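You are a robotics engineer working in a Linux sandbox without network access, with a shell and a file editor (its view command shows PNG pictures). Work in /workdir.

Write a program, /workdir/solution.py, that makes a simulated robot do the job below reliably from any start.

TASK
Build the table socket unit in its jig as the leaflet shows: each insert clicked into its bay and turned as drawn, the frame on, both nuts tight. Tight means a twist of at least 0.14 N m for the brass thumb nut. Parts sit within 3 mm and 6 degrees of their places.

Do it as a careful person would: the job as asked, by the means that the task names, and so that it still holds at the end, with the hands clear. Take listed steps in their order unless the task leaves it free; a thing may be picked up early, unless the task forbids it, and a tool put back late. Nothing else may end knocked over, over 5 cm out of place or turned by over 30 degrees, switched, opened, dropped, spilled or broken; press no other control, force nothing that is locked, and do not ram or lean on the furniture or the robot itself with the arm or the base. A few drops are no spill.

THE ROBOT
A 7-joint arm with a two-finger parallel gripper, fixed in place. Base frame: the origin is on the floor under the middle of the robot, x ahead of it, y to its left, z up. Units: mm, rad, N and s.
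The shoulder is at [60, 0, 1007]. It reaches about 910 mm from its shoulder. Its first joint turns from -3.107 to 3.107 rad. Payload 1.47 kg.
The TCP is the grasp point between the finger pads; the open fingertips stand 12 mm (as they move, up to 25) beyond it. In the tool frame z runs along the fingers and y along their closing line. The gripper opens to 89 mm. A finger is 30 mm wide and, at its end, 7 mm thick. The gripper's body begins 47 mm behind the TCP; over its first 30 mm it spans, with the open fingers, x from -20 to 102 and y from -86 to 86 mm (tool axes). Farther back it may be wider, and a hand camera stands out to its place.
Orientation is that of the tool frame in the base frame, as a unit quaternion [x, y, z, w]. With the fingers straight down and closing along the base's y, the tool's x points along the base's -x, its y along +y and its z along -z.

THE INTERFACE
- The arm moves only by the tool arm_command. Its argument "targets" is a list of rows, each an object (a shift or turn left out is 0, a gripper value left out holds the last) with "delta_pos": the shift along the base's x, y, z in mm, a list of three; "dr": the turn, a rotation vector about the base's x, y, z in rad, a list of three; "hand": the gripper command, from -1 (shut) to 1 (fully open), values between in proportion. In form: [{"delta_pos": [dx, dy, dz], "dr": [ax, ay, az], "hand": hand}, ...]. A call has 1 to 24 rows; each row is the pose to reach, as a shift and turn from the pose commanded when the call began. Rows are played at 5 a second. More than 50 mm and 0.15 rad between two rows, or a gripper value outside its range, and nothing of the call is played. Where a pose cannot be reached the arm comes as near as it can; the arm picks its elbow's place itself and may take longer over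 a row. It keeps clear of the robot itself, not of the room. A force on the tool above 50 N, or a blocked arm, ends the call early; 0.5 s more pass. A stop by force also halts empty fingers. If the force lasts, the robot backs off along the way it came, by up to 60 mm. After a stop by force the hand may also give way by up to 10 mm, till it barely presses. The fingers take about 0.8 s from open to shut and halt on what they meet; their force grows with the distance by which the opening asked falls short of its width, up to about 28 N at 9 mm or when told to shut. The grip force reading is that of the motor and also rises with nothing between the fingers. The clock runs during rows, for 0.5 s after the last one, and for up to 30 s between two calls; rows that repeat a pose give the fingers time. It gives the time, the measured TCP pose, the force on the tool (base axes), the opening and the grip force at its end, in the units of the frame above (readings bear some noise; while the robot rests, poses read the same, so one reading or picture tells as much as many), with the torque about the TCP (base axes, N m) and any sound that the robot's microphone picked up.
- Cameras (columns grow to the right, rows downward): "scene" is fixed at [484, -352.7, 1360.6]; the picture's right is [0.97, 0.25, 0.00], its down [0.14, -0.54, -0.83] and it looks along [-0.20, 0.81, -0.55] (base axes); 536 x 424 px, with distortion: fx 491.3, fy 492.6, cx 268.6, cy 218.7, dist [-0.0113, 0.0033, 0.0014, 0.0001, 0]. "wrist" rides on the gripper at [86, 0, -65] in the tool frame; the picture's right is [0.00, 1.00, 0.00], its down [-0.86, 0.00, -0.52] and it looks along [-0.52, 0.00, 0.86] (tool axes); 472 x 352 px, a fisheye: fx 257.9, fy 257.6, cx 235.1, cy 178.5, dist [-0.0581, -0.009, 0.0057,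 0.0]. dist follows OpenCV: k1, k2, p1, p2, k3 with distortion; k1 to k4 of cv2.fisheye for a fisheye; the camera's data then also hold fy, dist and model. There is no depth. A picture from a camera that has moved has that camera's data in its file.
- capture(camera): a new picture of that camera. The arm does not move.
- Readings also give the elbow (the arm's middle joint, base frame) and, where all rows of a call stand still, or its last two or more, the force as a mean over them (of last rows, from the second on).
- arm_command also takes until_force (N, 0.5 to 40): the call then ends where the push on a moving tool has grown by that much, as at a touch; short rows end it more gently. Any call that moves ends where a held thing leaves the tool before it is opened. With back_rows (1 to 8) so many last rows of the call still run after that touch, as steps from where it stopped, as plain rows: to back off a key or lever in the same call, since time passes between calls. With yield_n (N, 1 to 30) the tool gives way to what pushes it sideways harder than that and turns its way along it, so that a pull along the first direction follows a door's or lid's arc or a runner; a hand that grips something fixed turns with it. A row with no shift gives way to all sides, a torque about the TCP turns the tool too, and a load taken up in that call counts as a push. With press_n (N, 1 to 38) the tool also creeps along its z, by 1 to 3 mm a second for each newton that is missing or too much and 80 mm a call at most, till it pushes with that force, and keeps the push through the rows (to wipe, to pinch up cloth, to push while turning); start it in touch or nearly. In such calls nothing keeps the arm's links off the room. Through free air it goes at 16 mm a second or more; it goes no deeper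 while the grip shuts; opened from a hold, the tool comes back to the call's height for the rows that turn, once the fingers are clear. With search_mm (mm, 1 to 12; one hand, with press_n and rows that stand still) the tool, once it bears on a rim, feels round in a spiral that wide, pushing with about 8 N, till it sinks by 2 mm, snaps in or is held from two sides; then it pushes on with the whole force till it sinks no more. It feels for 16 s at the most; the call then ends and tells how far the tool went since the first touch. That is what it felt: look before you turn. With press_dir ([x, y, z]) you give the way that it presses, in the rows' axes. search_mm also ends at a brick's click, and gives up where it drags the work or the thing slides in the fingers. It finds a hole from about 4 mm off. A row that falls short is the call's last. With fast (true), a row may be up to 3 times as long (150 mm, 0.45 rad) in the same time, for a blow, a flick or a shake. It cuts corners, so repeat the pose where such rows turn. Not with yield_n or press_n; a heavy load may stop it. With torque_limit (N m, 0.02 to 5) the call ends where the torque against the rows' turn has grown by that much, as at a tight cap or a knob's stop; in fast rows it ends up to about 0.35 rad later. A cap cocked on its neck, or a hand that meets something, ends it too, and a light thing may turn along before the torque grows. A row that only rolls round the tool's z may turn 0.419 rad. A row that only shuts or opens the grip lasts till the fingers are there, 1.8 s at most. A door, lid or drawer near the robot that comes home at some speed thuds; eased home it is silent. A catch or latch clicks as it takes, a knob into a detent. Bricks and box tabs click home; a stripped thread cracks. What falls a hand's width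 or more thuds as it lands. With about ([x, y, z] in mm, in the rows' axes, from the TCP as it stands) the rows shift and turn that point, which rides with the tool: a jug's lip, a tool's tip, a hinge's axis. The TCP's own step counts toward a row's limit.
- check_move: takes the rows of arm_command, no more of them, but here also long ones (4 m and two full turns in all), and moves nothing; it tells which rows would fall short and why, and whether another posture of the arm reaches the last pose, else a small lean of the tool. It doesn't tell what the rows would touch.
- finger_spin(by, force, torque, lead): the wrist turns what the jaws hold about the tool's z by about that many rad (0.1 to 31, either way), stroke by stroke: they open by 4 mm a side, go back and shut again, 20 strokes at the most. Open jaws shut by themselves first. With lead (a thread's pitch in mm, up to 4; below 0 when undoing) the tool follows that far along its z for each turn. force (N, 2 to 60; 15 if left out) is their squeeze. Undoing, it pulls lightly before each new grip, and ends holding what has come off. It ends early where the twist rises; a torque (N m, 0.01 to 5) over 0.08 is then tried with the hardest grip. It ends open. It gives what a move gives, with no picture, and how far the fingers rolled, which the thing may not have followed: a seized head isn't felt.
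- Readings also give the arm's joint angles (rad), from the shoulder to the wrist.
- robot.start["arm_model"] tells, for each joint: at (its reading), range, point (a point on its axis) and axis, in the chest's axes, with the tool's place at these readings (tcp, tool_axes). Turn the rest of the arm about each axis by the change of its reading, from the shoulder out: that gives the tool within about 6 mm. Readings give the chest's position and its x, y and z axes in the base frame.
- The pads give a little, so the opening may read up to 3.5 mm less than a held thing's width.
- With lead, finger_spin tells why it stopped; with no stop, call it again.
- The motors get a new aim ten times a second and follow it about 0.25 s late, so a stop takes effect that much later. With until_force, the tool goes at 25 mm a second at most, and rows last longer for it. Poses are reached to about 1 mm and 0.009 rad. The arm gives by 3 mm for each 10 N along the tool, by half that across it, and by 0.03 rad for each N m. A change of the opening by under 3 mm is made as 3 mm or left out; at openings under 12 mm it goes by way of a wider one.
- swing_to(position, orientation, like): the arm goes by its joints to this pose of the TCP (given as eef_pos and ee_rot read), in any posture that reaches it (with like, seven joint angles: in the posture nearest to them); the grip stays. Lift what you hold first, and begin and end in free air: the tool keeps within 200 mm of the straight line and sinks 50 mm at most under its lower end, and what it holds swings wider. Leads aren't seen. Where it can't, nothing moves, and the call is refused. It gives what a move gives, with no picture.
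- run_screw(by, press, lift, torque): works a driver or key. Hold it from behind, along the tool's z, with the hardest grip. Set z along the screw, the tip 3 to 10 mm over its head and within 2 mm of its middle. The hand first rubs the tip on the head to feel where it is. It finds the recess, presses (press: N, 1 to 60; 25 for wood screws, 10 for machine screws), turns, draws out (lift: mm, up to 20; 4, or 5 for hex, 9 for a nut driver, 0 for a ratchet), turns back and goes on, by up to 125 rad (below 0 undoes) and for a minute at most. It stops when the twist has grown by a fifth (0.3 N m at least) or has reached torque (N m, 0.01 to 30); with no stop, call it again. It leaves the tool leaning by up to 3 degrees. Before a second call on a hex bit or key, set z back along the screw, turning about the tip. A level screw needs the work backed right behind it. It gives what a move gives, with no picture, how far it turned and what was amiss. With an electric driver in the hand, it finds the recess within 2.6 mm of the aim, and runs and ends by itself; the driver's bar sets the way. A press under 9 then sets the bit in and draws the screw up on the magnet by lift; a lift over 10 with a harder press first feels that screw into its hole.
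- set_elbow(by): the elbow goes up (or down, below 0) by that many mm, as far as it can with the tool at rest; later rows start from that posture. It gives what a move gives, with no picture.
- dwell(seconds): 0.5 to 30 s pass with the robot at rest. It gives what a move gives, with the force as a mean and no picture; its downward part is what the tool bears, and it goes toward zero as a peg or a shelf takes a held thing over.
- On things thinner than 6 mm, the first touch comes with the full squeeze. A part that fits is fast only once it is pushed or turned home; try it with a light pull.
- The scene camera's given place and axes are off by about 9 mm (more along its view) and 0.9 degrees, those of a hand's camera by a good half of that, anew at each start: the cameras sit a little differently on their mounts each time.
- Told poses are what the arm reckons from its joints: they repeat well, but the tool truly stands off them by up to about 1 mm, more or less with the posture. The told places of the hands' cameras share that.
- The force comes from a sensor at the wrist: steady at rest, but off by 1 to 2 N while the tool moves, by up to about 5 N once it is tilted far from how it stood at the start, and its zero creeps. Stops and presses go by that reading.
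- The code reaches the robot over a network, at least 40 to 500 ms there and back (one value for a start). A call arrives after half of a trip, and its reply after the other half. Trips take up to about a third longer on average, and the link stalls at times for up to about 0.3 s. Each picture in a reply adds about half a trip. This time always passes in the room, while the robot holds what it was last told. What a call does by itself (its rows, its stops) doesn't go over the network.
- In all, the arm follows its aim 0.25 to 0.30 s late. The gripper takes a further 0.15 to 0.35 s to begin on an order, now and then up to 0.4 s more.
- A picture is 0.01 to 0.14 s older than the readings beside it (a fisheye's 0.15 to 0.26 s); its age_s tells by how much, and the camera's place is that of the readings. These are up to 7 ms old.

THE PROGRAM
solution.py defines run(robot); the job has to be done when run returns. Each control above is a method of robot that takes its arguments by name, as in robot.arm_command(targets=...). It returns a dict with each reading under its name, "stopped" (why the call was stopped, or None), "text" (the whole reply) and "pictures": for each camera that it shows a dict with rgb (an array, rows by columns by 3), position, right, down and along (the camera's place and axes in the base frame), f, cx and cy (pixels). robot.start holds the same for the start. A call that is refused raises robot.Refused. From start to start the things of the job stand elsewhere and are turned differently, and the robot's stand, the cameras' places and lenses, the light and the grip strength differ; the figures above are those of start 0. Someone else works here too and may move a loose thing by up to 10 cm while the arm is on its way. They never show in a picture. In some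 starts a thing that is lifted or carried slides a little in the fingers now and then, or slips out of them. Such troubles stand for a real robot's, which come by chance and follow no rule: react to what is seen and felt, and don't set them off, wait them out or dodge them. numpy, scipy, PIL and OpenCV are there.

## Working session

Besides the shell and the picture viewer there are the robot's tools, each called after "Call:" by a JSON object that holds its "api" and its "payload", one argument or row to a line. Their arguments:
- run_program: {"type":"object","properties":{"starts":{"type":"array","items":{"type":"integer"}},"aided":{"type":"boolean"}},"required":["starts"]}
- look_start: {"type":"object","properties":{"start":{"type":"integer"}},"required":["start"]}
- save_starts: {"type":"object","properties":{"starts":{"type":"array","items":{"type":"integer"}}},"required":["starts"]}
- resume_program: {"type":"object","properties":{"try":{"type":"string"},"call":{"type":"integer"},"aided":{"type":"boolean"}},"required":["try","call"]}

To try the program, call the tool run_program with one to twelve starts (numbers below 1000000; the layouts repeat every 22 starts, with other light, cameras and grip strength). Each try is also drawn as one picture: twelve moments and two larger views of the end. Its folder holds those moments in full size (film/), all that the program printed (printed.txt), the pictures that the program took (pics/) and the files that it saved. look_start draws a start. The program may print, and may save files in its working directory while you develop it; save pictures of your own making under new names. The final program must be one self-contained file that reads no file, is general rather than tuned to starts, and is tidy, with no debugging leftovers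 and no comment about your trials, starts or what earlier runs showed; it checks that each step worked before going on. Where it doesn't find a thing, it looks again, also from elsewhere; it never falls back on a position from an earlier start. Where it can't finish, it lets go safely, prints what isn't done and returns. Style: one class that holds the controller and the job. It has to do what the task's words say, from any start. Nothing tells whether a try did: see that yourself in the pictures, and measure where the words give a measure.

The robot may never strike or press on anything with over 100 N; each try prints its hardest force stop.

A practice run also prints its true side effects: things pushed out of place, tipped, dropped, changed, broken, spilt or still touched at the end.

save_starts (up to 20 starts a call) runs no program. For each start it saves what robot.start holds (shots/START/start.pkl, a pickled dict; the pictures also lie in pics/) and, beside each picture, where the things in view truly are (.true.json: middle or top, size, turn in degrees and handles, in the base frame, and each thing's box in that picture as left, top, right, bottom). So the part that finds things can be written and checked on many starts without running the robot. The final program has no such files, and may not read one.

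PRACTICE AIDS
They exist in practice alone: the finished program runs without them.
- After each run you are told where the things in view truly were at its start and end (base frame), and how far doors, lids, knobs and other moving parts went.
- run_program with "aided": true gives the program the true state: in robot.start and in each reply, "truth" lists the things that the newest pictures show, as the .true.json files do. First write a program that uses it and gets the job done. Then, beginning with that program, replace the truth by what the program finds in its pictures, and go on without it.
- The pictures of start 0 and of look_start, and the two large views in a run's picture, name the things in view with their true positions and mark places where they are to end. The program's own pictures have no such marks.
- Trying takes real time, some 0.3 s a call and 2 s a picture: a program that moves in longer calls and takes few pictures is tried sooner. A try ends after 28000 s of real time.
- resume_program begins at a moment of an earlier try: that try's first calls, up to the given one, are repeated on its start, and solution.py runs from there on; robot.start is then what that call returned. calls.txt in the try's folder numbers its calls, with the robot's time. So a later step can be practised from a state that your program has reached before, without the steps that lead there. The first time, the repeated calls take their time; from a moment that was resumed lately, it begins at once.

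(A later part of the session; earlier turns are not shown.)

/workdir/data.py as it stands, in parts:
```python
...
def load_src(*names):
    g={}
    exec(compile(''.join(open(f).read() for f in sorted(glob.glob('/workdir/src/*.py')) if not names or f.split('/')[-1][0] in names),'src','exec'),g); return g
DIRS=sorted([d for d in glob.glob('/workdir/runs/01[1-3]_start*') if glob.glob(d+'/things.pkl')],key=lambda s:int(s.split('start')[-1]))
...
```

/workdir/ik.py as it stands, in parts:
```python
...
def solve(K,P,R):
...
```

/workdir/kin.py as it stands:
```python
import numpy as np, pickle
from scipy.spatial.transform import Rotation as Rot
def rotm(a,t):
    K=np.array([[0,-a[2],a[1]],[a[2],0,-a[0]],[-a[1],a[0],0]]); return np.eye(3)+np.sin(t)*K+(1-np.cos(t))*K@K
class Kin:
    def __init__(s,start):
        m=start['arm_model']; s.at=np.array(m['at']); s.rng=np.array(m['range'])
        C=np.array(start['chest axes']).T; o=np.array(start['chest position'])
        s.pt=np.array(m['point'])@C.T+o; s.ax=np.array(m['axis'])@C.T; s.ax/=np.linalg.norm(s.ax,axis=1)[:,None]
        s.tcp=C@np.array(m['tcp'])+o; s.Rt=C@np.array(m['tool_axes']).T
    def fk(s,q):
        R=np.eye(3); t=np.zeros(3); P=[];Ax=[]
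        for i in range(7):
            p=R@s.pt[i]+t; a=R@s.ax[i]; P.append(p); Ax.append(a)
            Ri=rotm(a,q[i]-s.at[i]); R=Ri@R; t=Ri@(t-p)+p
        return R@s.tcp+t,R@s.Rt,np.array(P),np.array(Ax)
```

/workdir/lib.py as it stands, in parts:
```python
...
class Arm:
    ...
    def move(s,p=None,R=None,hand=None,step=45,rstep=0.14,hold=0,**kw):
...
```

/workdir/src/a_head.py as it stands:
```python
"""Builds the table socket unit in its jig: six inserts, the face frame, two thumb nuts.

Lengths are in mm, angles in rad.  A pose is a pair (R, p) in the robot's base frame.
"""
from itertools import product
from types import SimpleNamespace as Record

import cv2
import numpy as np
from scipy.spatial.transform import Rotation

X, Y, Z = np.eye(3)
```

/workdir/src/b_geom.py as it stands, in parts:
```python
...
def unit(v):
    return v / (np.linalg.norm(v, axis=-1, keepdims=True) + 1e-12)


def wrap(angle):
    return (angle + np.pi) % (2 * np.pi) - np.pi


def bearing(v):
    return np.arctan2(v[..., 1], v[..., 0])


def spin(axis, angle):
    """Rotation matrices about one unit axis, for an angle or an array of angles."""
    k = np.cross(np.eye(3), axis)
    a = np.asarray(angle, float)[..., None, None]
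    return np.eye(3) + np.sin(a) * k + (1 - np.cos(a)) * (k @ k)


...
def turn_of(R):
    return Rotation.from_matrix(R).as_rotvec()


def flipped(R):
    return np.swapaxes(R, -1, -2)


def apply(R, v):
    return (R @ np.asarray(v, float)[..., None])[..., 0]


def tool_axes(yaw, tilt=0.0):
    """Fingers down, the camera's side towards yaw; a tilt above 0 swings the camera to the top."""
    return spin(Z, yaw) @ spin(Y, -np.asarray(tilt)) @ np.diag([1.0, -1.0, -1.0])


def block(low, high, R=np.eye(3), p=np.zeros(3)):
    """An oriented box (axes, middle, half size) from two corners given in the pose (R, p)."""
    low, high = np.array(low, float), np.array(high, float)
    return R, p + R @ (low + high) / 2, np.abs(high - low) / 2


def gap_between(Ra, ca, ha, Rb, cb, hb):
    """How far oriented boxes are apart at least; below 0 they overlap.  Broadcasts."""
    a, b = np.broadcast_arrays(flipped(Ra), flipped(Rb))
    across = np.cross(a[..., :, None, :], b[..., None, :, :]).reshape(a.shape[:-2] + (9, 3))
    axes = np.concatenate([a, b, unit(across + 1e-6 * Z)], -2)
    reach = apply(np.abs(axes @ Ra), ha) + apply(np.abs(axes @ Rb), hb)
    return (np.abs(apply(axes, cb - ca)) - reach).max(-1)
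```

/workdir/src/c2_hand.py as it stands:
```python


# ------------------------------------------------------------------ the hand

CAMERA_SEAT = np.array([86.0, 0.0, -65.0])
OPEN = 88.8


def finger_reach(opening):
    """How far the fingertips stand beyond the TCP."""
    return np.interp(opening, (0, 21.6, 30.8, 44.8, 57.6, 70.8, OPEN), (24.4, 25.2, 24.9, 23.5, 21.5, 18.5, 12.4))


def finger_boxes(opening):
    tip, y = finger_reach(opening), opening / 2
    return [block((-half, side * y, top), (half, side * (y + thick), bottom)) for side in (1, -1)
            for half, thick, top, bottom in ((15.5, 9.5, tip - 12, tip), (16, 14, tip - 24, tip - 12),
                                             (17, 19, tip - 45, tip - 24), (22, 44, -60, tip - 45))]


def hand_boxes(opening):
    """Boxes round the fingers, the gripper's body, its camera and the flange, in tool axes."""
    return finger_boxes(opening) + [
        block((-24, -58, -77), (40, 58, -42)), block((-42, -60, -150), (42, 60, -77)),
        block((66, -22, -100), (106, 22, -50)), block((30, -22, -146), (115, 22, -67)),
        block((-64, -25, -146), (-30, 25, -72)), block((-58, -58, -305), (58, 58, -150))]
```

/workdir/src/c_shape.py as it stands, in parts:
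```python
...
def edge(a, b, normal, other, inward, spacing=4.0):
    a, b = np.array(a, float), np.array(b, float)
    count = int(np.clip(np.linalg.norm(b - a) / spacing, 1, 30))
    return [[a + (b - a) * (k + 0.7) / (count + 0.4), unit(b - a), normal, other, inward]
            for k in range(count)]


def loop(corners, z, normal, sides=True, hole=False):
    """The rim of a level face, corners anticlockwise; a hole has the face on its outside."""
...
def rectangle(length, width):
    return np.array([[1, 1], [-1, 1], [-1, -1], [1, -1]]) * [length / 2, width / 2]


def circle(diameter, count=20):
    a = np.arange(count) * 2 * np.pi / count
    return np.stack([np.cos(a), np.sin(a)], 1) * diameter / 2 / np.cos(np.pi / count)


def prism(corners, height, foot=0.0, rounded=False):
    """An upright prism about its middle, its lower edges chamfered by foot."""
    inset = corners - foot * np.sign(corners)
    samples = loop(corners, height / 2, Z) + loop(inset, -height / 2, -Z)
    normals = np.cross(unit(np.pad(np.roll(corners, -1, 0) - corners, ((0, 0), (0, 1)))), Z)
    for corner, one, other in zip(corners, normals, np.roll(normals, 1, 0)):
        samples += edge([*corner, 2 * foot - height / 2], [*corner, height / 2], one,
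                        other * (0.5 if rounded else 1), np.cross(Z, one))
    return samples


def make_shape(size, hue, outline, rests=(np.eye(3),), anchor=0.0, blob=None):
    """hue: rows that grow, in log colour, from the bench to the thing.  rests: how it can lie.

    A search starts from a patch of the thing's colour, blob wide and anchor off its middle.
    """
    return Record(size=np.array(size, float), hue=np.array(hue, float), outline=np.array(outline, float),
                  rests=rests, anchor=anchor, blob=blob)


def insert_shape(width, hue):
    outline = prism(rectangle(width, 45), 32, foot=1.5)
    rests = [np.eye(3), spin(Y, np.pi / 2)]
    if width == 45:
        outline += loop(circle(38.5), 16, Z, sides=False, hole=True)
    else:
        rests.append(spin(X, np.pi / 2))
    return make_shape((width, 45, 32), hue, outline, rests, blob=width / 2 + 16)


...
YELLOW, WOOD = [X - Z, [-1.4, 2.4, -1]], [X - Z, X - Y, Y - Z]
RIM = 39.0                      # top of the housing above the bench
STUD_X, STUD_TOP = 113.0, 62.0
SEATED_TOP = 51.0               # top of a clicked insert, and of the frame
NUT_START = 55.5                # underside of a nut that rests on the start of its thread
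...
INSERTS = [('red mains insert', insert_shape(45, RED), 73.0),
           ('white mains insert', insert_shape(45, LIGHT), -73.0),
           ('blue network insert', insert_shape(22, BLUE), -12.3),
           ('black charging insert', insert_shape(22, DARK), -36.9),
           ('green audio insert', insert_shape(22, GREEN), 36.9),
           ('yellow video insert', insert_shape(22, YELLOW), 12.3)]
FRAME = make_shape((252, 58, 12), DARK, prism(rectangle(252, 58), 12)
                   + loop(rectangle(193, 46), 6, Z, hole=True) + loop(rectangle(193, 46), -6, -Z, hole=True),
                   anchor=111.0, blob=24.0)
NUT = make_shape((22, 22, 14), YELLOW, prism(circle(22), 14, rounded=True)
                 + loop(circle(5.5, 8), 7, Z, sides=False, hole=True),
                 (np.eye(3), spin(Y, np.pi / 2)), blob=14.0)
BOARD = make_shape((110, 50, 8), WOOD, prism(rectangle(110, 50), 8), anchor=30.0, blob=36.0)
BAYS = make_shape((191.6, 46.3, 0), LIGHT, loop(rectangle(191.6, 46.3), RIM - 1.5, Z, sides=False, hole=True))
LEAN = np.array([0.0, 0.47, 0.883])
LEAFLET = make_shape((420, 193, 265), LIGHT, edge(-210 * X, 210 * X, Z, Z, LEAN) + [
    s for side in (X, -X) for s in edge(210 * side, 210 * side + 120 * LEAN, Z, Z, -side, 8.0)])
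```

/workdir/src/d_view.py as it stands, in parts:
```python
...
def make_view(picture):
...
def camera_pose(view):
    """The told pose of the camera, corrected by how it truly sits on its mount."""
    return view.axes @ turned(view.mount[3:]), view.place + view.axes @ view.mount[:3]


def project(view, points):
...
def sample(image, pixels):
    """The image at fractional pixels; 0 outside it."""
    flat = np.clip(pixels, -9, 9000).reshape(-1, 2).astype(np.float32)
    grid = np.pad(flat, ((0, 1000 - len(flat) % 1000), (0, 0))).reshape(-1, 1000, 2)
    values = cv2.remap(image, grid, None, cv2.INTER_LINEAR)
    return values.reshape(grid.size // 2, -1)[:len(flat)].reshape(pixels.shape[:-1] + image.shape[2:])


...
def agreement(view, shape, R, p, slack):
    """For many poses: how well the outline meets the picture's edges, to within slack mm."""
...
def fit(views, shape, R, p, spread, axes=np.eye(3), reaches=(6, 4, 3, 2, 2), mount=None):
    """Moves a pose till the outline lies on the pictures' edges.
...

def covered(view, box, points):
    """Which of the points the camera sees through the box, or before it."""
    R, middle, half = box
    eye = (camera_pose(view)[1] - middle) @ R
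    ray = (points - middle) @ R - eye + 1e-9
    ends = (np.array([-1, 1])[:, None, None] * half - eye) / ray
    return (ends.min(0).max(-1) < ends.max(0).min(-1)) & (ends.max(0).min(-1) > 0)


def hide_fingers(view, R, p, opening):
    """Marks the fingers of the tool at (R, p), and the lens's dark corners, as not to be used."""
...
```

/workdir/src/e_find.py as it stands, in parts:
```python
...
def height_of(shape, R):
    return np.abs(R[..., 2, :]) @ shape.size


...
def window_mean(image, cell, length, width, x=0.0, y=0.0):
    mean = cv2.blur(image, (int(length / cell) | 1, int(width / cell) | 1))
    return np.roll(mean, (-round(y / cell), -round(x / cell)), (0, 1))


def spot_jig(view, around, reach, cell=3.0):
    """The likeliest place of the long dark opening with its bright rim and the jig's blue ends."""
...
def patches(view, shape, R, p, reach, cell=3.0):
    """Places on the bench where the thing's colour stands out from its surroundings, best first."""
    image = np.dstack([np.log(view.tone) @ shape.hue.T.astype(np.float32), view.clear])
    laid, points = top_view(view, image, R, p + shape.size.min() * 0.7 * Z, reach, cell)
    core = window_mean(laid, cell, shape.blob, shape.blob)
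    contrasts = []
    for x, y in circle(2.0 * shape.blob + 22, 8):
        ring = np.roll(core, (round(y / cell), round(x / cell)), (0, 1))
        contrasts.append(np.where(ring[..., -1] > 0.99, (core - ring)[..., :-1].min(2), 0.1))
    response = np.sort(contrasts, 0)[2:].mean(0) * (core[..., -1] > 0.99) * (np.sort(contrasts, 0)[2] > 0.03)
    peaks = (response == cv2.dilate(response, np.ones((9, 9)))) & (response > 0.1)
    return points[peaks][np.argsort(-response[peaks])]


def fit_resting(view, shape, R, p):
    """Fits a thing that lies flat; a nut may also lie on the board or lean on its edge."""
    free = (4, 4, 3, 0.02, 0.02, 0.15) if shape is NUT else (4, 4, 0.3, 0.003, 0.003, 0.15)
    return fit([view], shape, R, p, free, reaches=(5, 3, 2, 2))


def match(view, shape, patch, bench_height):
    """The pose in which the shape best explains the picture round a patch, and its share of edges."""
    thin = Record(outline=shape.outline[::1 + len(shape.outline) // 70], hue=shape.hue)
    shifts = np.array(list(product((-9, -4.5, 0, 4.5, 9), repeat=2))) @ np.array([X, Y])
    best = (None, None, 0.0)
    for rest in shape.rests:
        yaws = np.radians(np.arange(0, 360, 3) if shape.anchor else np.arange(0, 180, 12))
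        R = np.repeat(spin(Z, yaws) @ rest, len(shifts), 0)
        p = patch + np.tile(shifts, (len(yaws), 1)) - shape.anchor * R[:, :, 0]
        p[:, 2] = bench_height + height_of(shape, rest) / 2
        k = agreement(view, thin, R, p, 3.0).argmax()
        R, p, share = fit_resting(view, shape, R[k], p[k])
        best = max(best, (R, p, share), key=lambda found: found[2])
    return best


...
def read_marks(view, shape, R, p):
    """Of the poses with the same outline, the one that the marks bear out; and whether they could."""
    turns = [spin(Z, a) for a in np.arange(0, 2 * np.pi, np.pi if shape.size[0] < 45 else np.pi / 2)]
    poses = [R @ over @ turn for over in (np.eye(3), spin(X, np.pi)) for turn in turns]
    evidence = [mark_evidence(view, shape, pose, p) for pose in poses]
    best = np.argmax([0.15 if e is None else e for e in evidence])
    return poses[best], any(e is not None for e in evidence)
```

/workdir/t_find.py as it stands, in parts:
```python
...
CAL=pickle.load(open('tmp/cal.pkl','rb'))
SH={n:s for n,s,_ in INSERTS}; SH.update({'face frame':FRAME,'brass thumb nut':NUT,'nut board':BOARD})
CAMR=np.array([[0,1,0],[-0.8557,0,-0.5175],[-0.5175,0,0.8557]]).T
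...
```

View /workdir/tmp/v.png

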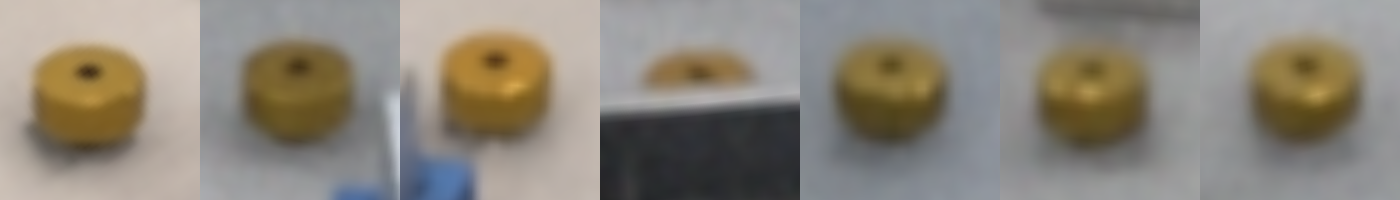

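```bash
cd /workdir && python - <<'E'
import pickle,numpy as np
s=pickle.load(open('shots/0/start.pkl','rb')); print(s['arm_model']['range'], s['arm_model']['point'], s['arm_model']['at']); print(list(s.keys()))
E
grep -h "ee_rot" runs/010_start6/printed.txt | head -3; grep -n "spin" runs/010_start6/printed.txt | cut -c1-600 | head; sed -n 1,200p runs/010_start6/solution.py | tail -32
```

```text
[[-3.05433, 3.05433], [-2.02458, 2.05949], [-3.05433, 3.05433], [-0.05236, 3.15905], [-3.05433, 3.05433], [-1.65806, 3.10669], [-3.05433, 3.05433]] [[60.0, 0.0, 0.0], [60.0, 0.0, 0.0], [45.9, -110.3, 271.1], [51.7, -62.1, 291.0], [93.8, 285.6, 316.8], [93.8, 285.6, 316.8], [103.0, 361.0, 219.9]] [1.44391, -0.38938, 0.00663, 2.10888, 0.00244, 1.42192, -1.69227]
['stopped', 'text', 'clock', 'eef_pos', 'ee_rot', 'force', 'moment', 'grip_width', 'finger_force', 'joint angles', 'elbow', 'chest position', 'chest axes', 'pictures', 'arm_model']
ee_rot: [-0.377, 0.926, 0.007, -0.004]
ee_rot: [-0.372, 0.928, 0.008, 0.001]
ee_rot: [0.981, -0.194, -0.007, -0.003]
16:spin t 109.3 p [112.3  -0.4 824.6] c [112.6  -0.1 826. ] F [0.2, 0.0, 0.5] M [0.0, 0.03, 0.0] w 32.8 0.0 ['fingers rolled: 17.279', 'strokes: 7']
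31:spin t 169.6 p [112.5   0.6 822.7] c [112.6  -0.1 826. ] F [-0.5, -0.3, 0.1] M [0.03, -0.08, 0.0] w 33.5 0.0 ['fingers rolled: 15.708', 'strokes: 6']
46:spin t 204.6 p [112.2  -0.  821.4] c [112.6  -0.1 826. ] F [-0.7, -0.2, 0.1] M [0.03, -0.1, 0.0] w 33.5 0.1 ['fingers rolled: 4.957', 'strokes: 4', 'stopped: the twist at the wrist rose to the torque asked for']
            if T:
                if near is not None: T.sort(key=lambda t:np.hypot(*(np.array(t['centre'])-near)[:2]))
                print(T[0]); return np.array(T[0]['centre'][:2]+[0.]),rad(T[0]['yaw'])
    # frame
    W,ya=find('face')
    A.swing(W+[0,0,850],tool(ya),[0.7,0.3,0,2,0,1,1.1]); A.shot('frame_hover')
    W,ya=find('face'); A.move(W+[0,0,830],tool(ya),hand=0.8)
    A.move(W+[0,0,764],hold=1); A.shot('frame_down')
    A.move(hand=-1); brief(A,'grip'); A.shot('frame_grip')
    A.move(W+[0,0,845]); A.move(H(0,0,845),tool(Y)); A.move(H(0,0,830),hold=2); A.shot('frame_over')
    for z in (824,821,818,815,810,805,798):
        A.move(H(0,0,z),until_force=8,step=1.5,hold=2); brief(A,'down %d'%z)
        if A.last['stopped']: break
    A.shot('frame_on')
    A.move(hand=0.8,hold=3); A.move(A.p+[0,0,60],hold=2); A.sync(); A.shot('frame_after')
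    # nut
    W,ya=find('brass',[527,347,0])
    A.move(W+[0,0,860],tool(Y),hand=0); A.move(W+[0,0,810],hold=2); A.shot('nut_hover')
    W,ya=find('brass',[527,347,0])
    A.move(W+[0,0,810]); A.move(W+[0,0,769],hold=1)
    A.move(hand=-1); brief(A,'grip'); A.shot('nut_grip')
    A.move(W+[0,0,845]); A.move(H(113,0,845)); A.move(H(113,0,836),hold=2); A.shot('nut_over'); brief(A,'over')
    A.move(H(113,0,815),until_force=4,step=1.5,hold=2); brief(A,'down')
    A.shot('nut_on')
    for k in range(4):
        A.last=robot.finger_spin(by=20,force=15,torque=0.2,lead=1.0); brief(A,'spin'); print(A.last['text']); A.shot('nut_spin%d'%k)
        if A.last['stopped']: break
    A.sync(); A.move(A.p+[0,0,50],hold=2); A.shot('nut_after'); find('brass',H(113,0,0))
    # green
    G,ya=find('green')
    def at(c,R,off): return c+R@np.array(off)
    R=tool(ya,rad(-35)); A.swing(G+[0,0,860],R,[1.4,0.3,0,2,0,1,-.3]); A.move(hand=0.5,hold=2); brief(A,'x'); A.shot('green_tilt')
```

```bash
cd /workdir && python - <<'E'
s=open('src/c_shape.py').read()
a=s.index("NUT = make_shape"); b=s.index("BOARD =")
s=s[:a]+'''NUT = make_shape((22, 22, 14), YELLOW, prism(circle(21.5), 8.5, middle=2.75, rounded=True)
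                 + loop(circle(5.2, 8), 7, Z, sides=False, hole=True), blob=14.0)
'''+s[b:]
s=s.replace('''def prism(corners, height, foot=0.0, rounded=False):
    """An upright prism about its middle, its lower edges chamfered by foot."""
    inset = corners - foot * np.sign(corners)
    samples = loop(corners, height / 2, Z) + loop(inset, -height / 2, -Z)
''','''def prism(corners, height, middle=0.0, foot=0.0, rounded=False):
    """An upright prism, its lower edges chamfered by foot."""
    top, bottom = middle + height / 2, middle - height / 2
    samples = loop(corners, top, Z) + loop(corners - foot * np.sign(corners), bottom, -Z)
''').replace("edge([*corner, 2 * foot - height / 2], [*corner, height / 2], one,","edge([*corner, bottom + 2 * foot], [*corner, top], one,")
s=s.replace("anchor=0.0, blob=None):","anchor=0.0, blob=None, hollow=False):").replace("rests=rests, anchor=anchor, blob=blob)","rests=rests, anchor=anchor, blob=blob, hollow=hollow)").replace("blob=width / 2 + 16)","blob=width / 2 + 14, hollow=width == 45)")
open('src/c_shape.py','w').write(s)
s=open('src/e_find.py').read()
s=s.replace("""    core = window_mean(laid, cell, shape.blob, shape.blob)
    contrasts = []""","""    mean = core = window_mean(laid, cell, shape.blob, shape.blob)
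    if shape.hollow:
        core = window_mean(cv2.morphologyEx(laid, cv2.MORPH_CLOSE, np.ones((13, 13))), cell, 30, 30)
    contrasts = []""").replace("ring = np.roll(core,","ring = np.roll(mean,")
a=s.index("def fit_resting"); b=s.index("def match(")
s=s[:a]+'''def fit_resting(view, shape, R, p, lift=0.3):
    """Fits a thing that lies flat, its height known to within lift."""
    return fit([view], shape, R, p, (4, 4, lift, 0.01 * lift, 0.01 * lift, 0.15), reaches=(5, 3, 2, 2))


'''+s[b:]
open('src/e_find.py','w').write(s)
E
cat >> src/c2_hand.py <<'E'


# A stance is the tool's pose with its closing line level: x, y, z, yaw, tilt.

def pose_of(stance):
    return tool_axes(stance[..., 3], stance[..., 4]), stance[..., :3]


def stance_of(R, p):
    yaw = np.arctan2(R[0, 1], -R[1, 1])
    return np.array([*p, yaw, np.arctan2(R[:, 2] @ spin(Z, yaw)[:, 0], -R[2, 2])])


def raised(stance, by):
    return stance + np.multiply.outer(by, [0, 0, 1, 0, 0])


def between(keys, step, turn=0.12):
    """Evenly spaced stances along straight legs through the keys, the first left out."""
    legs = []
    for a, b in zip(keys, keys[1:]):
        count = max(np.linalg.norm((b - a)[:3]) / step, np.linalg.norm((b - a)[3:]) / turn, 1)
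        legs.append(np.linspace(a, b, int(np.ceil(count)) + 1)[1:])
    return np.concatenate(legs)


def clearance(R, p, boxes, obstacles, enough=12.0):
    """For many tool poses: the least gap between boxes that ride with the tool and the obstacles."""
    own, middle, half = map(np.array, zip(*boxes))
    Rb, cb, hb = map(np.array, zip(*obstacles))
    centre = p[:, None] + middle @ flipped(R)
    outside = np.maximum(np.abs(apply(flipped(Rb), centre[:, :, None] - cb)) - hb, 0)
    near = np.linalg.norm(outside, axis=-1) < np.linalg.norm(half, axis=-1)[:, None] + enough
    i, j, k = np.nonzero(near)
    least = np.full(len(p), enough)
    np.minimum.at(least, i, gap_between(R[i] @ own[j], centre[i, j], half[j], Rb[k], cb[k], hb[k]))
    return least


def make_arm(start):
    model, chest = start['arm_model'], np.array(start['chest axes'], float)
    origin = np.array(start['chest position'])
    return Record(at=np.array(model['at']), limits=np.array(model['range']),
                  points=model['point'] @ chest + origin, axes=unit(model['axis'] @ chest),
                  tcp=model['tcp'] @ chest + origin, tool=(model['tool_axes'] @ chest).T)


def forward(arm, joints):
    """For many postures: the tool's pose, and a point and the direction of each joint's axis."""
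    R, shift, points, axes = np.tile(np.eye(3), (len(joints), 1, 1)), 0.0, [], []
    for point, axis, angle in zip(arm.points, arm.axes, (joints - arm.at).T):
        points.append(R @ point + shift)
        axes.append(R @ axis)
        R = R @ spin(axis, angle)
        shift = points[-1] - R @ point
    return R @ arm.tool, R @ arm.tcp + shift, np.stack(points, 1), np.stack(axes, 1)


def postures(arm, stances):
    """Elbow-up joint angles for many stances, and how far they keep from limits (below 0: no way)."""
    R, p = pose_of(stances)
    joints = np.tile([0, 0.6, 0, 1.7, 0, 0.9, 0], (len(p), 1))
    joints[:, 0] = bearing(p - arm.points[0])
    joints[:, 6] = wrap(joints[:, 0] - stances[:, 3])
    used = [0, 1, 3, 4, 5, 6]
    for _ in range(25):
        Rn, pn, points, axes = forward(arm, joints)
        error = np.hstack([(p - pn) / 250, np.cross(Rn, R, axis=1).sum(2) / 2])
        slopes = np.concatenate([np.cross(axes, pn[:, None] - points) / 250, axes], 2)[:, used]
        step = np.linalg.solve(slopes @ flipped(slopes) + 0.003 * np.eye(6), slopes @ error[..., None])[..., 0]
        joints[:, used] += step * np.minimum(1, 0.3 / (np.abs(step).max(1, keepdims=True) + 1e-9))
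        joints[:, 3] = np.maximum(joints[:, 3], 0.55)
    ease = np.min([(joints - arm.limits[:, 0]).min(1), (arm.limits[:, 1] - joints).min(1),
                   joints[:, 3] - 0.6, joints[:, 5] - 0.1], 0)
    return joints, np.where(np.linalg.norm(error, axis=1) < 0.004, ease, -1.0)
E
cat > src/f_grasp.py <<'E'


# ------------------------------------------------------------------ grasps
# purpose: 'fit' holds the part as it goes into the unit, 'tip' stands it up, 'shift' moves it.

TIP_TILTS = np.radians([-35.0, 55.0])
FINGER_ROOMS = (8.0, 5.0, 3.0)


def make_grasp(shape, R, p, yaw, tilt, tip, purpose, cost=0.0, later_tilt=None):
    """A grasp that brings the middle of the fingertips to `tip`, told from the part's middle."""
    axes = tool_axes(yaw, tilt)
    width = 22.0 if shape is NUT else float(np.abs(axes[:, 1] @ R) @ shape.size)
    stance = np.array([*(p + tip - axes[:, 2] * finger_reach(width)), yaw, tilt])
    return Record(stance=stance, width=width, purpose=purpose, cost=cost + abs(tilt) * (purpose != 'tip'),
                  later_tilt=tilt if later_tilt is None else later_tilt, opening=None)


def upright_grasps(shape, R, p, yaws, tilts, depth, offsets, purpose):
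    """Grasps from above, the fingertips `depth` under the top; the first offset along is best."""
    half = height_of(shape, R) / 2
    return [make_grasp(shape, R, p, yaw, tilt,
                       offset * spin(Z, yaw)[:, 0] + max(half - depth, 2.7 + 15.5 * abs(np.sin(tilt)) - half) * Z,
                       purpose, abs(offset - offsets[0]) / 60)
            for yaw, tilt, offset in product(yaws, tilts, offsets)]


def level_yaws(R):
    return bearing(R[:, np.abs(R[2]).argmin()]) + np.arange(4) * np.pi / 2


def fitting_grasps(shape, R, p):
    """Slim inserts across their width, the camera on the label's side; mains across their earth clips."""
    along, across = bearing(R[:, 0]), bearing(R[:, 1])
    if shape is NUT:
        return upright_grasps(shape, R, p, np.radians(np.arange(0, 360, 15)), [0], 10, [0], 'fit')
    if shape is FRAME:
        return upright_grasps(shape, R, p, [along, along + np.pi], [0], 10, [17, 5, 30, -10], 'fit')
    if shape.hollow:
        return upright_grasps(shape, R, p, [along, along + np.pi], [0], 10, [0], 'fit')
    return upright_grasps(shape, R, p, [across], [0], 9, [0], 'fit')


def tipping_grasps(shape, R, p):
    """Slanted grasps that turn an insert by a right angle: its face up, or from below to the side."""
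    rising = 2 if abs(R[2, 2]) < 0.5 else 0
    side, grasps = unit(R[:, rising] * [1, 1, 0]), []
    for (tilt, later), heading in ((TIP_TILTS, side), (TIP_TILTS[::-1], -side)):
        up = max(-3.0, 3.2 + 15.5 * abs(np.sin(tilt)) - height_of(shape, R) / 2)
        out = max(-3.0, 3.2 + 15.5 * abs(np.sin(later)) - shape.size[rising] / 2)
        grasps.append(make_grasp(shape, R, p, bearing(heading), tilt, up * Z + out * side, 'tip', 0, later))
    return grasps


def shifting_grasps(shape, R, p):
    tilts = np.radians([0, 12, -12, 22, -22, 32, -32, 42])
    if shape is NUT:
        return upright_grasps(shape, R, p, np.radians(np.arange(0, 360, 20)), tilts[:5], 10, [0, 6, -6], 'shift')
    if shape is FRAME:
        return upright_grasps(shape, R, p, bearing(R[:, 0]) + np.array([0, np.pi]), tilts[:3], 10,
                              [0, 25, -25, 50, -50, 75, -75], 'shift')
    return upright_grasps(shape, R, p, level_yaws(R), tilts, 17, [0, 8, -8], 'shift')


def working_grasps(shape, R, p):
    return fitting_grasps(shape, R, p) if R[2, 2] > 0.8 else tipping_grasps(shape, R, p)
E
cat > src/g_job.py <<'E'


# ------------------------------------------------------------------ the job

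BENCH_GUESS = 740.0
CRUISE = 128.0                  # height of the TCP above the bench while it travels
LOOKOUTS = [[(-220, -130), (40, -130), (300, -130)], [(-120, -200), (170, -200)],
            [(-280, -50), (-60, -40), (160, -40), (340, -50)]]


class SocketUnitJob:
    """The arm's controller and the job.  The bench's axes: x along the housing, y away from the robot."""

    def __init__(self, robot):
        self.robot, self.reading = robot, robot.start
        self.arm = make_arm(robot.start)
        self.mount = np.zeros(6)
        self.bench = (np.eye(3), BENCH_GUESS * Z)
        self.sense = 1
        self.fixtures, self.ground = [], []
        self.inserts = [self.new_part(name, shape, bay) for name, shape, bay in INSERTS]
        self.frame = self.new_part('face frame', FRAME)
        self.nuts = [self.new_part(f'{side} thumb nut', NUT, x) for side, x in (('left', -STUD_X), ('right', STUD_X))]
        self.board = self.new_part('nut board', BOARD)
        self.parts = self.inserts + [self.frame] + self.nuts
        self.held = None

    @staticmethod
    def new_part(name, shape, x=0.0):
        return Record(name=name, shape=shape, x=x, R=None, p=None, share=0.0, read=False,
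                      absent=[], placed=False, done=False)

    def run(self):
        try:
            self.find_jig()
            views = self.look_around(LOOKOUTS[0])
            self.find_leaflet(views)
            self.measure_housing(views)
            self.identify(views, self.parts + [self.board])
            for part in self.inserts:
                self.install(part, self.seat_insert)
            self.install(self.frame, self.seat_frame)
            for nut in self.nuts:
                self.install(nut, self.screw_nut)
        except (RuntimeError, self.robot.Refused) as trouble:
            print('Stopping:', trouble)
        self.stand_clear()
        missing = [part.name for part in self.parts if not part.done]
        print('Not done: ' + ', '.join(missing) if missing else 'The socket unit is built.')

    # -------------------------------------------------------------- places

    def on_bench(self, x, y, z=0.0):
        return self.bench[1] + self.bench[0] @ np.array([x, y, z], float)

    def in_bench(self, p):
        return (p - self.bench[1]) @ self.bench[0]

    def stance_at(self, x, y, z, yaw=90.0, tilt=0.0):
        return np.array([*self.on_bench(x, y, z), bearing(self.bench[0][:, 0]) + np.radians(yaw), np.radians(tilt)])

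    def loose(self):
        return [part for part in self.parts + [self.board] if part.p is not None and not part.placed]

    @staticmethod
    def box_of(part):
        if part.shape is BOARD:
            return part.R, part.p, BOARD.size / 2
        return part.R, part.p, part.shape.size / 2

    def obstacles(self, but=None):
        """The fixtures, the parts, and fences beyond the stretch of bench on which things were seen."""
        boxes = self.fixtures + [self.box_of(part) for part in self.parts + [self.board]
                                 if part.p is not None and part is not but]
        if self.board.p is not None:
            boxes.append(block((-28, -4, 0), (28, 4, 11), self.board.R, self.board.p))
        for side in (1, -1):
            end = max([300.0] + [side * x for x, _ in self.ground])
            boxes += [block((side * (end + 65), -400, 0), (side * 2000, 600, 45), *self.bench),
                      block((side * (end + 140), -100, 0), (side * 2000, 600, 265), *self.bench)]
        return boxes

    def room(self, stances, opening, but=None, load=None):
        """For many stances: the gap to the nearest obstacle, below 0 where the hand meets the bench."""
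        R, p = pose_of(stances)
        boxes = hand_boxes(opening)
        top = block((-2000, -2000, -100), (2000, 2000, 0), *self.bench)
        gap = clearance(R, p, boxes + ([load] if load else []), self.obstacles(but))
        return np.where(clearance(R, p, boxes, [top]) > 1.5, gap, -1.0)

    # -------------------------------------------------------------- moving

    def tool(self):
        return Rotation.from_quat(self.reading['ee_rot']).as_matrix(), np.array(self.reading['eef_pos'], float)

    def stance(self):
        return stance_of(*self.tool())

    def play(self, stances, **options):
        """Runs the tool through the stances; False if something stopped it."""
        R0, p0 = self.tool()
        for first in range(0, len(stances), 22):
            R, p = pose_of(stances[first:first + 22])
            rows = [dict(delta_pos=shift.tolist(), dr=turn.tolist()) for shift, turn in zip(p - p0, turn_of(R @ R0.T))]
            self.reading = self.robot.arm_command(targets=rows, **options)
            if self.reading['stopped']:
                return False
            R0, p0 = R[-1], p[-1]
        return True

    def glide(self, goal, step=20.0, **options):
        """A short straight move."""
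        now = self.stance()
        goal = np.array([*goal[:3], now[3] + wrap(goal[3] - now[3]), goal[4]])
        return self.play(between([now, goal, goal], step), **options)

    def miss(self, goal):
        (R, p), (Rg, pg) = self.tool(), pose_of(goal)
        return np.linalg.norm(p - pg) + 130 * np.linalg.norm(turn_of(R @ Rg.T))

    def settle(self, goal, within=0.6):
        for _ in range(3):
            if self.miss(goal) > within:
                self.glide(goal)

    def feel_down(self, goal, force=5.0, step=4.0):
        """Lowers the tool to the goal; False if it touched something on the way."""
        return self.glide(goal, step, until_force=force)

    def rise(self, by):
        goal = raised(self.stance(), by)
        for _ in range(3):
            if self.stance()[2] < goal[2] - 2:
                self.glide(goal, 12.0)

    def grip(self, opening):
        hand = float(np.clip((opening - 44.8) / 44, -1, 1))
        self.reading = self.robot.arm_command(targets=[dict(hand=hand)])

    def route(self, goal):
        """Key stances from here to the goal: up, across (round the leaflet if need be) and down."""
        ends = [self.stance(), goal.copy()]
        for end in ends:
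            outward = bearing(end[:3] - self.arm.points[0])
            end[3] = outward + wrap(end[3] - outward)
        load = self.held and self.box_of(self.held.load)
        best = (-np.inf, None)
        for height in (CRUISE, CRUISE + 60):
            ways = []
            for end in ends:
                top = raised(end, max(self.bench[1][2] + height - end[2], 0))
                x, _, z = self.in_bench(top[:3])
                ways.append([[top]] + [[top, np.array([*self.on_bench(at, -80, z), *end[3:]])]
                                       for at in (x, np.clip(x, -100, 150))])
            routes = [np.array([ends[0], *out, *back[::-1], ends[1]]) for out, back in product(*ways)]
            for keys in sorted(routes, key=lambda k: np.linalg.norm(np.diff(k[:, :3], axis=0), axis=1).sum()):
                path = between(keys[1:-1], 25.0)
                joints, ease = postures(self.arm, path)
                smooth = len(path) < 2 or np.abs(np.diff(joints, axis=0)).max() < 0.6
                gap = self.room(path, self.reading['grip_width'], load=load).min()
                merit = min(gap, 100 * ease.min()) if smooth else -50.0
                if merit > 3:
                    return keys
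                best = max(best, (merit, keys), key=lambda way: way[0])
        if best[0] < -8:
            raise RuntimeError('there is no clear way for the hand')
        return best[1]

    def travel(self, goal):
        """Goes to a stance in free air; False if the held part was lost on the way."""
        for _ in range(3):
            keys = self.route(goal)
            step = 25.0 if self.held else 40.0
            path = np.concatenate([between(keys[:2], 15.0), between(keys[1:-1], step),
                                   between([*keys[-2:], keys[-1]], 15.0)])
            arrived = self.play(path)
            if self.held and not self.still_holding():
                return False
            if not arrived:
                self.rise(25)
                continue
            self.settle(goal, 2.0)
            if self.miss(goal) < 5:
                return True
            self.straighten_arm()
        raise RuntimeError('the hand does not get where it should')

    def straighten_arm(self):
        """Brings the arm back to its elbow-up posture, high above the near side of the jig."""
        goal = self.stance_at(0, -130, 260)
        self.rise(max(self.bench[1][2] + 200 - self.stance()[2], 0))
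        R, p = pose_of(goal)
        self.reading = self.robot.swing_to(position=p.tolist(), orientation=Rotation.from_matrix(R).as_quat().tolist(),
                                           like=postures(self.arm, goal[None])[0][0].tolist())

    # -------------------------------------------------------------- seeing

    def look(self):
        view = make_view(self.robot.capture(camera='wrist')['pictures']['wrist'])
        view.mount = self.mount
        hide_fingers(view, *self.tool(), self.reading['grip_width'])
        return view

    def look_around(self, lookouts):
        """Pictures straight down from high above the bench."""
        views = []
        for x, y in lookouts:
            stance = self.stance_at(x, y, 280, tilt=31)
            if postures(self.arm, stance[None])[1][0] > 0.05:
                self.travel(stance)
                views.append(self.look())
        return views

    def set_bench(self, yaw, p):
        away = spin(Z, yaw)[:, 1] @ (p - self.arm.points[0]) > 0
        self.bench = (spin(Z, yaw if away else yaw + np.pi), p)

    def find_jig(self):
        shoulder = self.arm.points[0] * [1, 1, 0] + BENCH_GUESS * Z
        scene = make_view(self.robot.start['pictures']['scene'])
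        guesses = [spot_jig(scene, shoulder + 250 * X, 800)[1:]]
        guesses += [(a - np.pi / 2, shoulder + 520 * spin(Z, a)[:, 0]) for a in np.radians([45, 10, 80, -25])]
        self.grip(OPEN)
        for yaw, p in guesses:
            self.set_bench(yaw, p)
            for view in self.look_around([(0, -130)]):
                self.set_bench(*spot_jig(view, p, 420)[1:])
                R, p, share = fit([view], BAYS, *self.bench, (10, 10, 10, 0.002, 0.002, 0.05), reaches=(8, 6, 4, 3, 2))
                if share > 0.6:
                    self.set_bench(bearing(R[:, 0]), p)
                    return
        raise RuntimeError('the housing is not to be seen')

    def fit_housing(self, views, height_known):
        R, p, share = fit(views, BAYS, *self.bench, (10, 10, height_known, 0.001, 0.001, 0.05),
                          reaches=(10, 8, 6, 4, 3, 2, 2), mount=self.mount)
        if share < 0.5:
            raise RuntimeError('the housing does not look as it should')
        self.set_bench(bearing(R[:, 0]), p)

    def find_leaflet(self, views):
        """The leaflet's stand is the one tall thing near the work: a leaning sheet and its prop."""
        self.fit_housing(views, 10)
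        grid = np.array(list(product(range(-280, 281, 14), range(50, 240, 8), np.radians(range(-15, 16, 3)))))
        R, p = self.bench[0] @ spin(Z, grid[:, 2]), self.bench[1] + grid[:, :2] @ self.bench[0].T[:2]
        thin = Record(outline=LEAFLET.outline[::2], hue=LEAFLET.hue)
        k = sum(agreement(view, thin, R, p, 7.0) for view in views).argmax()
        R, p, share = fit(views, LEAFLET, R[k], p[k], (10, 10, 1, 0.01, 0.01, 0.05), reaches=(8, 5, 3, 2))
        if share > 0.3:
            self.fixtures += [block((-216, -5, -4), (216, 60, 305), R @ spin(X, -np.arcsin(LEAN[1])), p),
                              block((-216, 55, 0), (216, 200, 90), R, p), block((-216, 100, 0), (216, 190, 180), R, p)]

    def measure_housing(self, views):
        """Close looks from all sides and a touch on the rim place the housing and the camera's seat."""
        close = []
        for place in ((45, 0, 135, 0), (0, -25, 135, 90), (-45, 0, 135, 180), (0, 10, 135, -50), (0, 10, 135, 230),
                      (0, -105, 120, 90, 31)):
            stance = self.stance_at(*place)
            if postures(self.arm, stance[None])[1][0] > 0.1 and self.room(stance[None], OPEN)[0] > 8:
                self.travel(stance)
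                close.append(self.look())
        self.fit_housing(views + close, 10)
        self.grip(50)
        tip = finger_reach(self.reading['grip_width'])
        self.travel(self.stance_at(0, 0, RIM + tip + 10, 0))
        if self.feel_down(self.stance_at(0, 0, RIM + tip - 10, 0), 3.0, 1.5):
            raise RuntimeError("the housing's rim is not where it is seen")
        self.bench[1][2] = self.stance()[2] - tip - RIM
        self.rise(40)
        self.grip(OPEN)
        self.fit_housing(close, 0.05)
        self.sense = max((1, -1), key=lambda sense: self.orange_mark(views + close, sense))
        self.ground += rectangle(314, 74).tolist()
        self.fixtures += [block(low, high, *self.bench) for low, high in (
            ((-158, -38, 0), (158, 38, 5.5)), ((-125.5, -28.5, 0), (125.5, 28.5, RIM)),
            ((-20, -35, 0), (20, 35, 20)), ((-135, -35, 0), (-107, 35, 25)), ((107, -35, 0), (135, 35, 25)),
            ((-116, -3, 0), (-110, 3, STUD_TOP)), ((110, -3, 0), (116, 3, STUD_TOP)))]

    def orange_mark(self, views, sense):
        """How orange the housing's wall is where the mark belongs, were the housing turned this way."""
        wall = np.array([self.on_bench(sense * x, sense * -28, z) for x in range(-118, -85, 2) for z in (26, 30, 34)])
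        facing = [view for view in views if sense * self.in_bench(view.place)[1] < -45]
        return max([np.sort(np.log(sample(v.tone, project(v, wall)) + 1) @ (X - Z))[-6] for v in facing] + [0.2])

    def sightings(self, view, part, near=None):
        """Fits of the part's shape to patches of its colour in a picture: (R, p, share) each."""
        R, p = self.bench
        under = view.place if near is None else near
        spots = patches(view, part.shape, R, under * [1, 1, 0] + p * Z, 340 if near is None else 200 + part.shape.anchor)
        x, y, _ = self.in_bench(spots).T
        keep = (np.abs(x) < 520) & (np.abs(y) < 300)
        for box in self.fixtures:
            keep &= ~covered(view, box, spots)
        return [match(view, part.shape, spot, p[2]) for spot in spots[keep][:8]]

    def claim(self, part, R, p, share):
        """Takes a sighting as the part's pose, unless something better seen already fills that place."""
        others = [self.box_of(other) for other in self.loose() if other is not part and other.share > share - 0.1
                  and {id(other.shape), id(part.shape)} != {id(NUT), id(BOARD)}]
        if others and clearance(R[None], p[None], [block(-part.shape.size / 2, part.shape.size / 2)], others)[0] < -6:
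            return False
        part.R, part.p, part.share = R, p, share
        return True

    def identify(self, views, parts):
        found = [(part, *seen) for part in parts for view in views for seen in self.sightings(view, part)]
        for part, R, p, share in sorted(found, key=lambda f: -f[3]):
            if part.p is None and share > 0.55 and all(np.linalg.norm(p - at) > 20 for at in part.absent):
                if self.claim(part, R, p, share) and share > 0.75:
                    self.ground.append(self.in_bench(p)[:2].tolist())

    def search(self, part):
        """Looks over the whole bench for a part, from more places if need be."""
        for lookouts in LOOKOUTS:
            views = self.look_around(lookouts)
            for view in views:
                self.follow_others(view, part, 260)
            self.identify(views, [other for other in self.parts if other.p is None and not other.placed])
            if part.p is not None:
                return
        raise RuntimeError(f'the {part.name} is not to be seen')

    def find_near(self, view, part, least):
        """Finds a part in one picture, at or round the place where it was."""
        before = part.p
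        for R, p, share in sorted(self.sightings(view, part, before), key=lambda f: -f[2]):
            if share > least and np.linalg.norm(p - before) < 170 and self.claim(part, R, p, share):
                return True
        return False

    def follow_others(self, view, but, within=200):
        """Notices neighbours that have been moved."""
        for part in self.loose():
            if part is not but and np.linalg.norm((part.p - view.place)[:2]) < within + part.shape.anchor:
                if sample(view.clear, project(view, part.p)) > 0.99:
                    if fit_resting(view, part.shape, part.R, part.p)[2] < 0.4:
                        self.find_near(view, part, 0.8)

    def viewpoint(self, part):
        """A free stance from which the camera sees the part well, and a lying insert's face or back."""
        distance = 230 if part.shape is FRAME else 185
        yaw, tilt, back = np.array(list(product(np.radians(range(0, 360, 15)), np.radians([0, 15, 30, 45]), (0, 60)))).T
        R = tool_axes(yaw, tilt)
        sight = R @ [-0.5175, 0, 0.8557] * distance + back[:, None] * spin(Z, yaw)[:, :, 0]
        stances = np.column_stack([part.p - sight - R @ CAMERA_SEAT, yaw, tilt])
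        ease = postures(self.arm, stances)[1]
        cost = 0.1 * np.abs(wrap(yaw - self.stance()[3])) + tilt + back / 100 - np.minimum(ease, 0.4)
        if abs(part.R[2, 2]) < 0.5:
            cost += 10 * np.maximum(0.48 - np.abs(unit(sight) @ part.R[:, 2]), 0)
        if part.shape is FRAME:
            cost += np.abs(R[:, :, 0] @ part.R[:, 0])
        eyes = Record(place=part.p - sight)
        usable = (ease > 0.1) & (np.minimum(self.room(stances, OPEN), self.room(raised(stances, 30), OPEN)) > 5)
        for k in np.argsort(cost):
            eye = Record(axes=np.eye(3), place=part.p - sight[k], mount=np.zeros(6))
            if usable[k] and not any(covered(eye, box, part.p[None], 1.0)[0] for box in self.fixtures):
                return stances[k]
        return None

    def near_board(self, part):
        if part.shape is not NUT or self.board.p is None:
            return False
        return bool((np.abs((part.p - self.board.p) @ self.board.R)[:2] < BOARD.size[:2] / 2 + 14).all())

    def locate(self, part):
        """A close look that leaves the part's pose, and for an insert the way its marks face, known."""
        for _ in range(8):
            if part.p is None:
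                self.search(part)
            before, stance = part.p, self.viewpoint(part)
            if stance is not None:
                self.travel(stance)
                view = self.look()
                self.follow_others(view, part)
            if stance is None or not self.find_near(view, part, 0.68):
                part.absent, part.p = part.absent[-2:] + [before], None
            elif np.linalg.norm(part.p - before) < 25:
                self.ground.append(self.in_bench(part.p)[:2].tolist())
                part.absent, part.read = [], True
                if self.near_board(part):
                    part.p = fit_resting(view, NUT, part.R, part.p, 5.0)[1]
                if part.shape.size[2] == 32:
                    part.R, part.read = read_marks(view, part.shape, part.R, part.p)
                return
        raise RuntimeError(f'the {part.name} is not to be seen clearly')

    # -------------------------------------------------------------- picking up and setting down

    def waiting_height(self, stances):
        """How far above a low stance the hand waits, clear of anything that lies on the bench."""
        return np.maximum(self.bench[1][2] + 72 - stances[..., 2], 30)

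    def best_grasp(self, part, grasps):
        """The grasp with the most room and ease, given the opening to come down with; None if none goes."""
        stances = np.array([grasp.stance for grasp in grasps])
        above = raised(stances, self.waiting_height(stances))
        top = raised(stances, self.bench[1][2] + CRUISE - stances[:, 2])
        ease = postures(self.arm, np.concatenate([stances, top]))[1].reshape(2, -1).min(0)
        usable = (ease > 0.1) & (np.minimum(self.room(above, OPEN, part), self.room(top, OPEN, part)) > 2)
        best, least = None, np.inf
        for k, spare in product(np.flatnonzero(usable), FINGER_ROOMS):
            grasp = grasps[k]
            cost = grasp.cost - min(ease[k], 0.5)
            if cost - 0.1 * min(spare, 6) < least:
                way = np.linspace(stances[k], above[k], 4)
                gap = self.room(way, grasp.width + 2 * spare, part).min()
                cost -= 0.1 * min(gap, spare, 6)
                if gap > 1.2 and cost < least:
                    best, least = Record(**{**vars(grasp), 'opening': grasp.width + 2 * spare}), cost
        return best

    def still_holding(self):
        """False, with the part taken to be somewhere under the hand, once it has left the fingers."""
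        if abs(self.reading['grip_width'] - self.held.width + 1) < 4.5 and 'left' not in (self.reading['stopped'] or ''):
            return True
        self.let_go(OPEN)
        return False

    def let_go(self, opening):
        """Opens the fingers; the part is taken to be where it was held."""
        part, load = self.held.part, self.held.load
        R, p = self.tool()
        part.R, part.p, self.held = R @ load.R, p + R @ load.p, None
        part.p[2] = min(part.p[2], self.bench[1][2] + height_of(part.shape, part.R) / 2)
        self.grip(opening)

    def pick(self, part, grasp):
        """Takes the part, after a last look from just above it; False if it was not there or not caught."""
        self.travel(raised(grasp.stance, self.waiting_height(grasp.stance)))
        view = self.look()
        self.follow_others(view, part)
        R, p, share = fit_resting(view, part.shape, part.R, part.p, 1.5 if self.near_board(part) else 0.3)
        turn = 0.0 if part.shape is NUT else turn_of(R @ part.R.T)[2]
        stance = np.array([*(p + spin(Z, turn) @ (grasp.stance[:3] - part.p)), grasp.stance[3] + turn, grasp.stance[4]])
        if share < 0.45 or np.linalg.norm(p - part.p) > 6 or self.room(stance[None], grasp.opening, part)[0] < 0:
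            return False
        part.R, part.p = spin(Z, turn) @ part.R, p
        self.grip(grasp.opening)
        near = raised(stance, 6.0)
        if not (self.feel_down(near) and self.feel_down(stance)):
            self.rise(45)
            self.grip(OPEN)
            return False
        self.grip(0)
        if abs(self.reading['grip_width'] - grasp.width + 1) > 3.5:
            self.grip(grasp.opening)
            self.rise(45)
            self.grip(OPEN)
            return False
        R, p = self.tool()
        planned = pose_of(stance)[0]
        load = Record(shape=part.shape, R=planned.T @ part.R, p=(part.p - p) @ R * [1, 0, 1])
        self.held, part.p = Record(part=part, load=load, width=grasp.width, opening=grasp.opening), None
        return True

    def carrying(self, R, p, yaw):
        """The stance, heading about yaw, that brings the held part to the pose (R, p)."""
        stance = stance_of(R @ self.held.load.R.T, p)
        stance[:3] -= pose_of(stance)[0] @ self.held.load.p
        return stance

    def free_stance(self, tilt, avoid):
        """Where to set the held part down with this tilt: on free bench, ready for its next grasp."""
        part, load, (_, _, level) = self.held.part, self.held.load, self.bench[1]
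        hull = cv2.convexHull(np.array(self.ground, np.float32))
        spots = np.array([self.on_bench(x, y) for x, y in product(range(-400, 401, 20), range(-220, 201, 20))
                          if cv2.pointPolygonTest(hull, (x, y), True) > -10])
        now, half = self.stance(), part.shape.size / 2
        yaws = now[3] + np.radians(np.arange(-180, 180, 15))
        spot, yaw = np.repeat(spots, len(yaws), 0), np.tile(yaws, len(spots))
        R = tool_axes(yaw, tilt)
        lying = R @ load.R
        middle = spot + height_of(part.shape, lying)[:, None] / 2 * Z
        gap = clearance(lying, middle, [block(-half, half)], self.obstacles(), 45.0)
        stances = np.column_stack([middle - R @ load.p, yaw, np.full(len(yaw), tilt)])
        cost = (np.linalg.norm(stances[:, :2] - now[:2], axis=1) / 150 + 0.3 * np.abs(yaw - now[3]) - gap / 15
                + np.abs(np.linalg.norm((spot - self.arm.points[0])[:, :2], axis=1) - 500) / 200)
        for at in avoid:
            cost += 5 * (np.linalg.norm(stances[:, :2] - at[:2], axis=1) < 60)
        order = np.array([k for k in np.argsort(cost) if gap[k] > 10], int)
        fallback = None
        for batch in np.array_split(order, len(order) // 150 + 1):
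            if not len(batch):
                break
            low = stances[batch]
            top = raised(low, level + CRUISE - low[:, 2])
            ease = postures(self.arm, np.concatenate([low, top]))[1].reshape(2, -1).min(0)
            room = np.min([self.room(low, self.held.width + 16), self.room(top, OPEN),
                           self.room(raised(low, self.waiting_height(low)), OPEN)], 0)
            for k in batch[(ease > 0.25) & (room > 7)][:30]:
                turns = [np.eye(3)] if part.shape is NUT else [np.eye(3), spin(Z, np.pi)]
                fallback = stances[k] if fallback is None else fallback
                if all(self.best_grasp(part, working_grasps(part.shape, lying[k] @ turn, middle[k])) for turn in turns):
                    return stances[k]
        if fallback is None:
            raise RuntimeError(f'there is no room to set the {part.name} down')
        return fallback

    def set_down(self, tilt):
        tried = []
        for _ in range(4):
            stance = self.free_stance(tilt, tried)
            tried.append(stance)
            if not self.travel(raised(stance, self.waiting_height(stance) + 12)):
                return
            self.follow_others(self.look(), None)
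            if self.room(stance[None], self.held.width + 16, load=self.box_of(self.held.load))[0] > 2:
                self.feel_down(raised(stance, 5.0), 3.0)
                if not self.reading['stopped']:
                    self.feel_down(raised(stance, -2.5), 2.5, 1.5)
                if not self.still_holding():
                    return
                if self.stance()[2] < stance[2] + 10:
                    self.let_go(self.held.width + 16)
                    self.rise(self.waiting_height(stance))
                    self.grip(OPEN)
                    return
        raise RuntimeError(f'the {self.held.part.name} cannot be set down')

    def fetch(self, part):
        """Ends with the part in the fingers as it is to be fitted; on the way it is moved or stood up."""
        for _ in range(16):
            self.locate(part)
            ready = part.read and not self.near_board(part)
            grasp = ready and self.best_grasp(part, working_grasps(part.shape, part.R, part.p))
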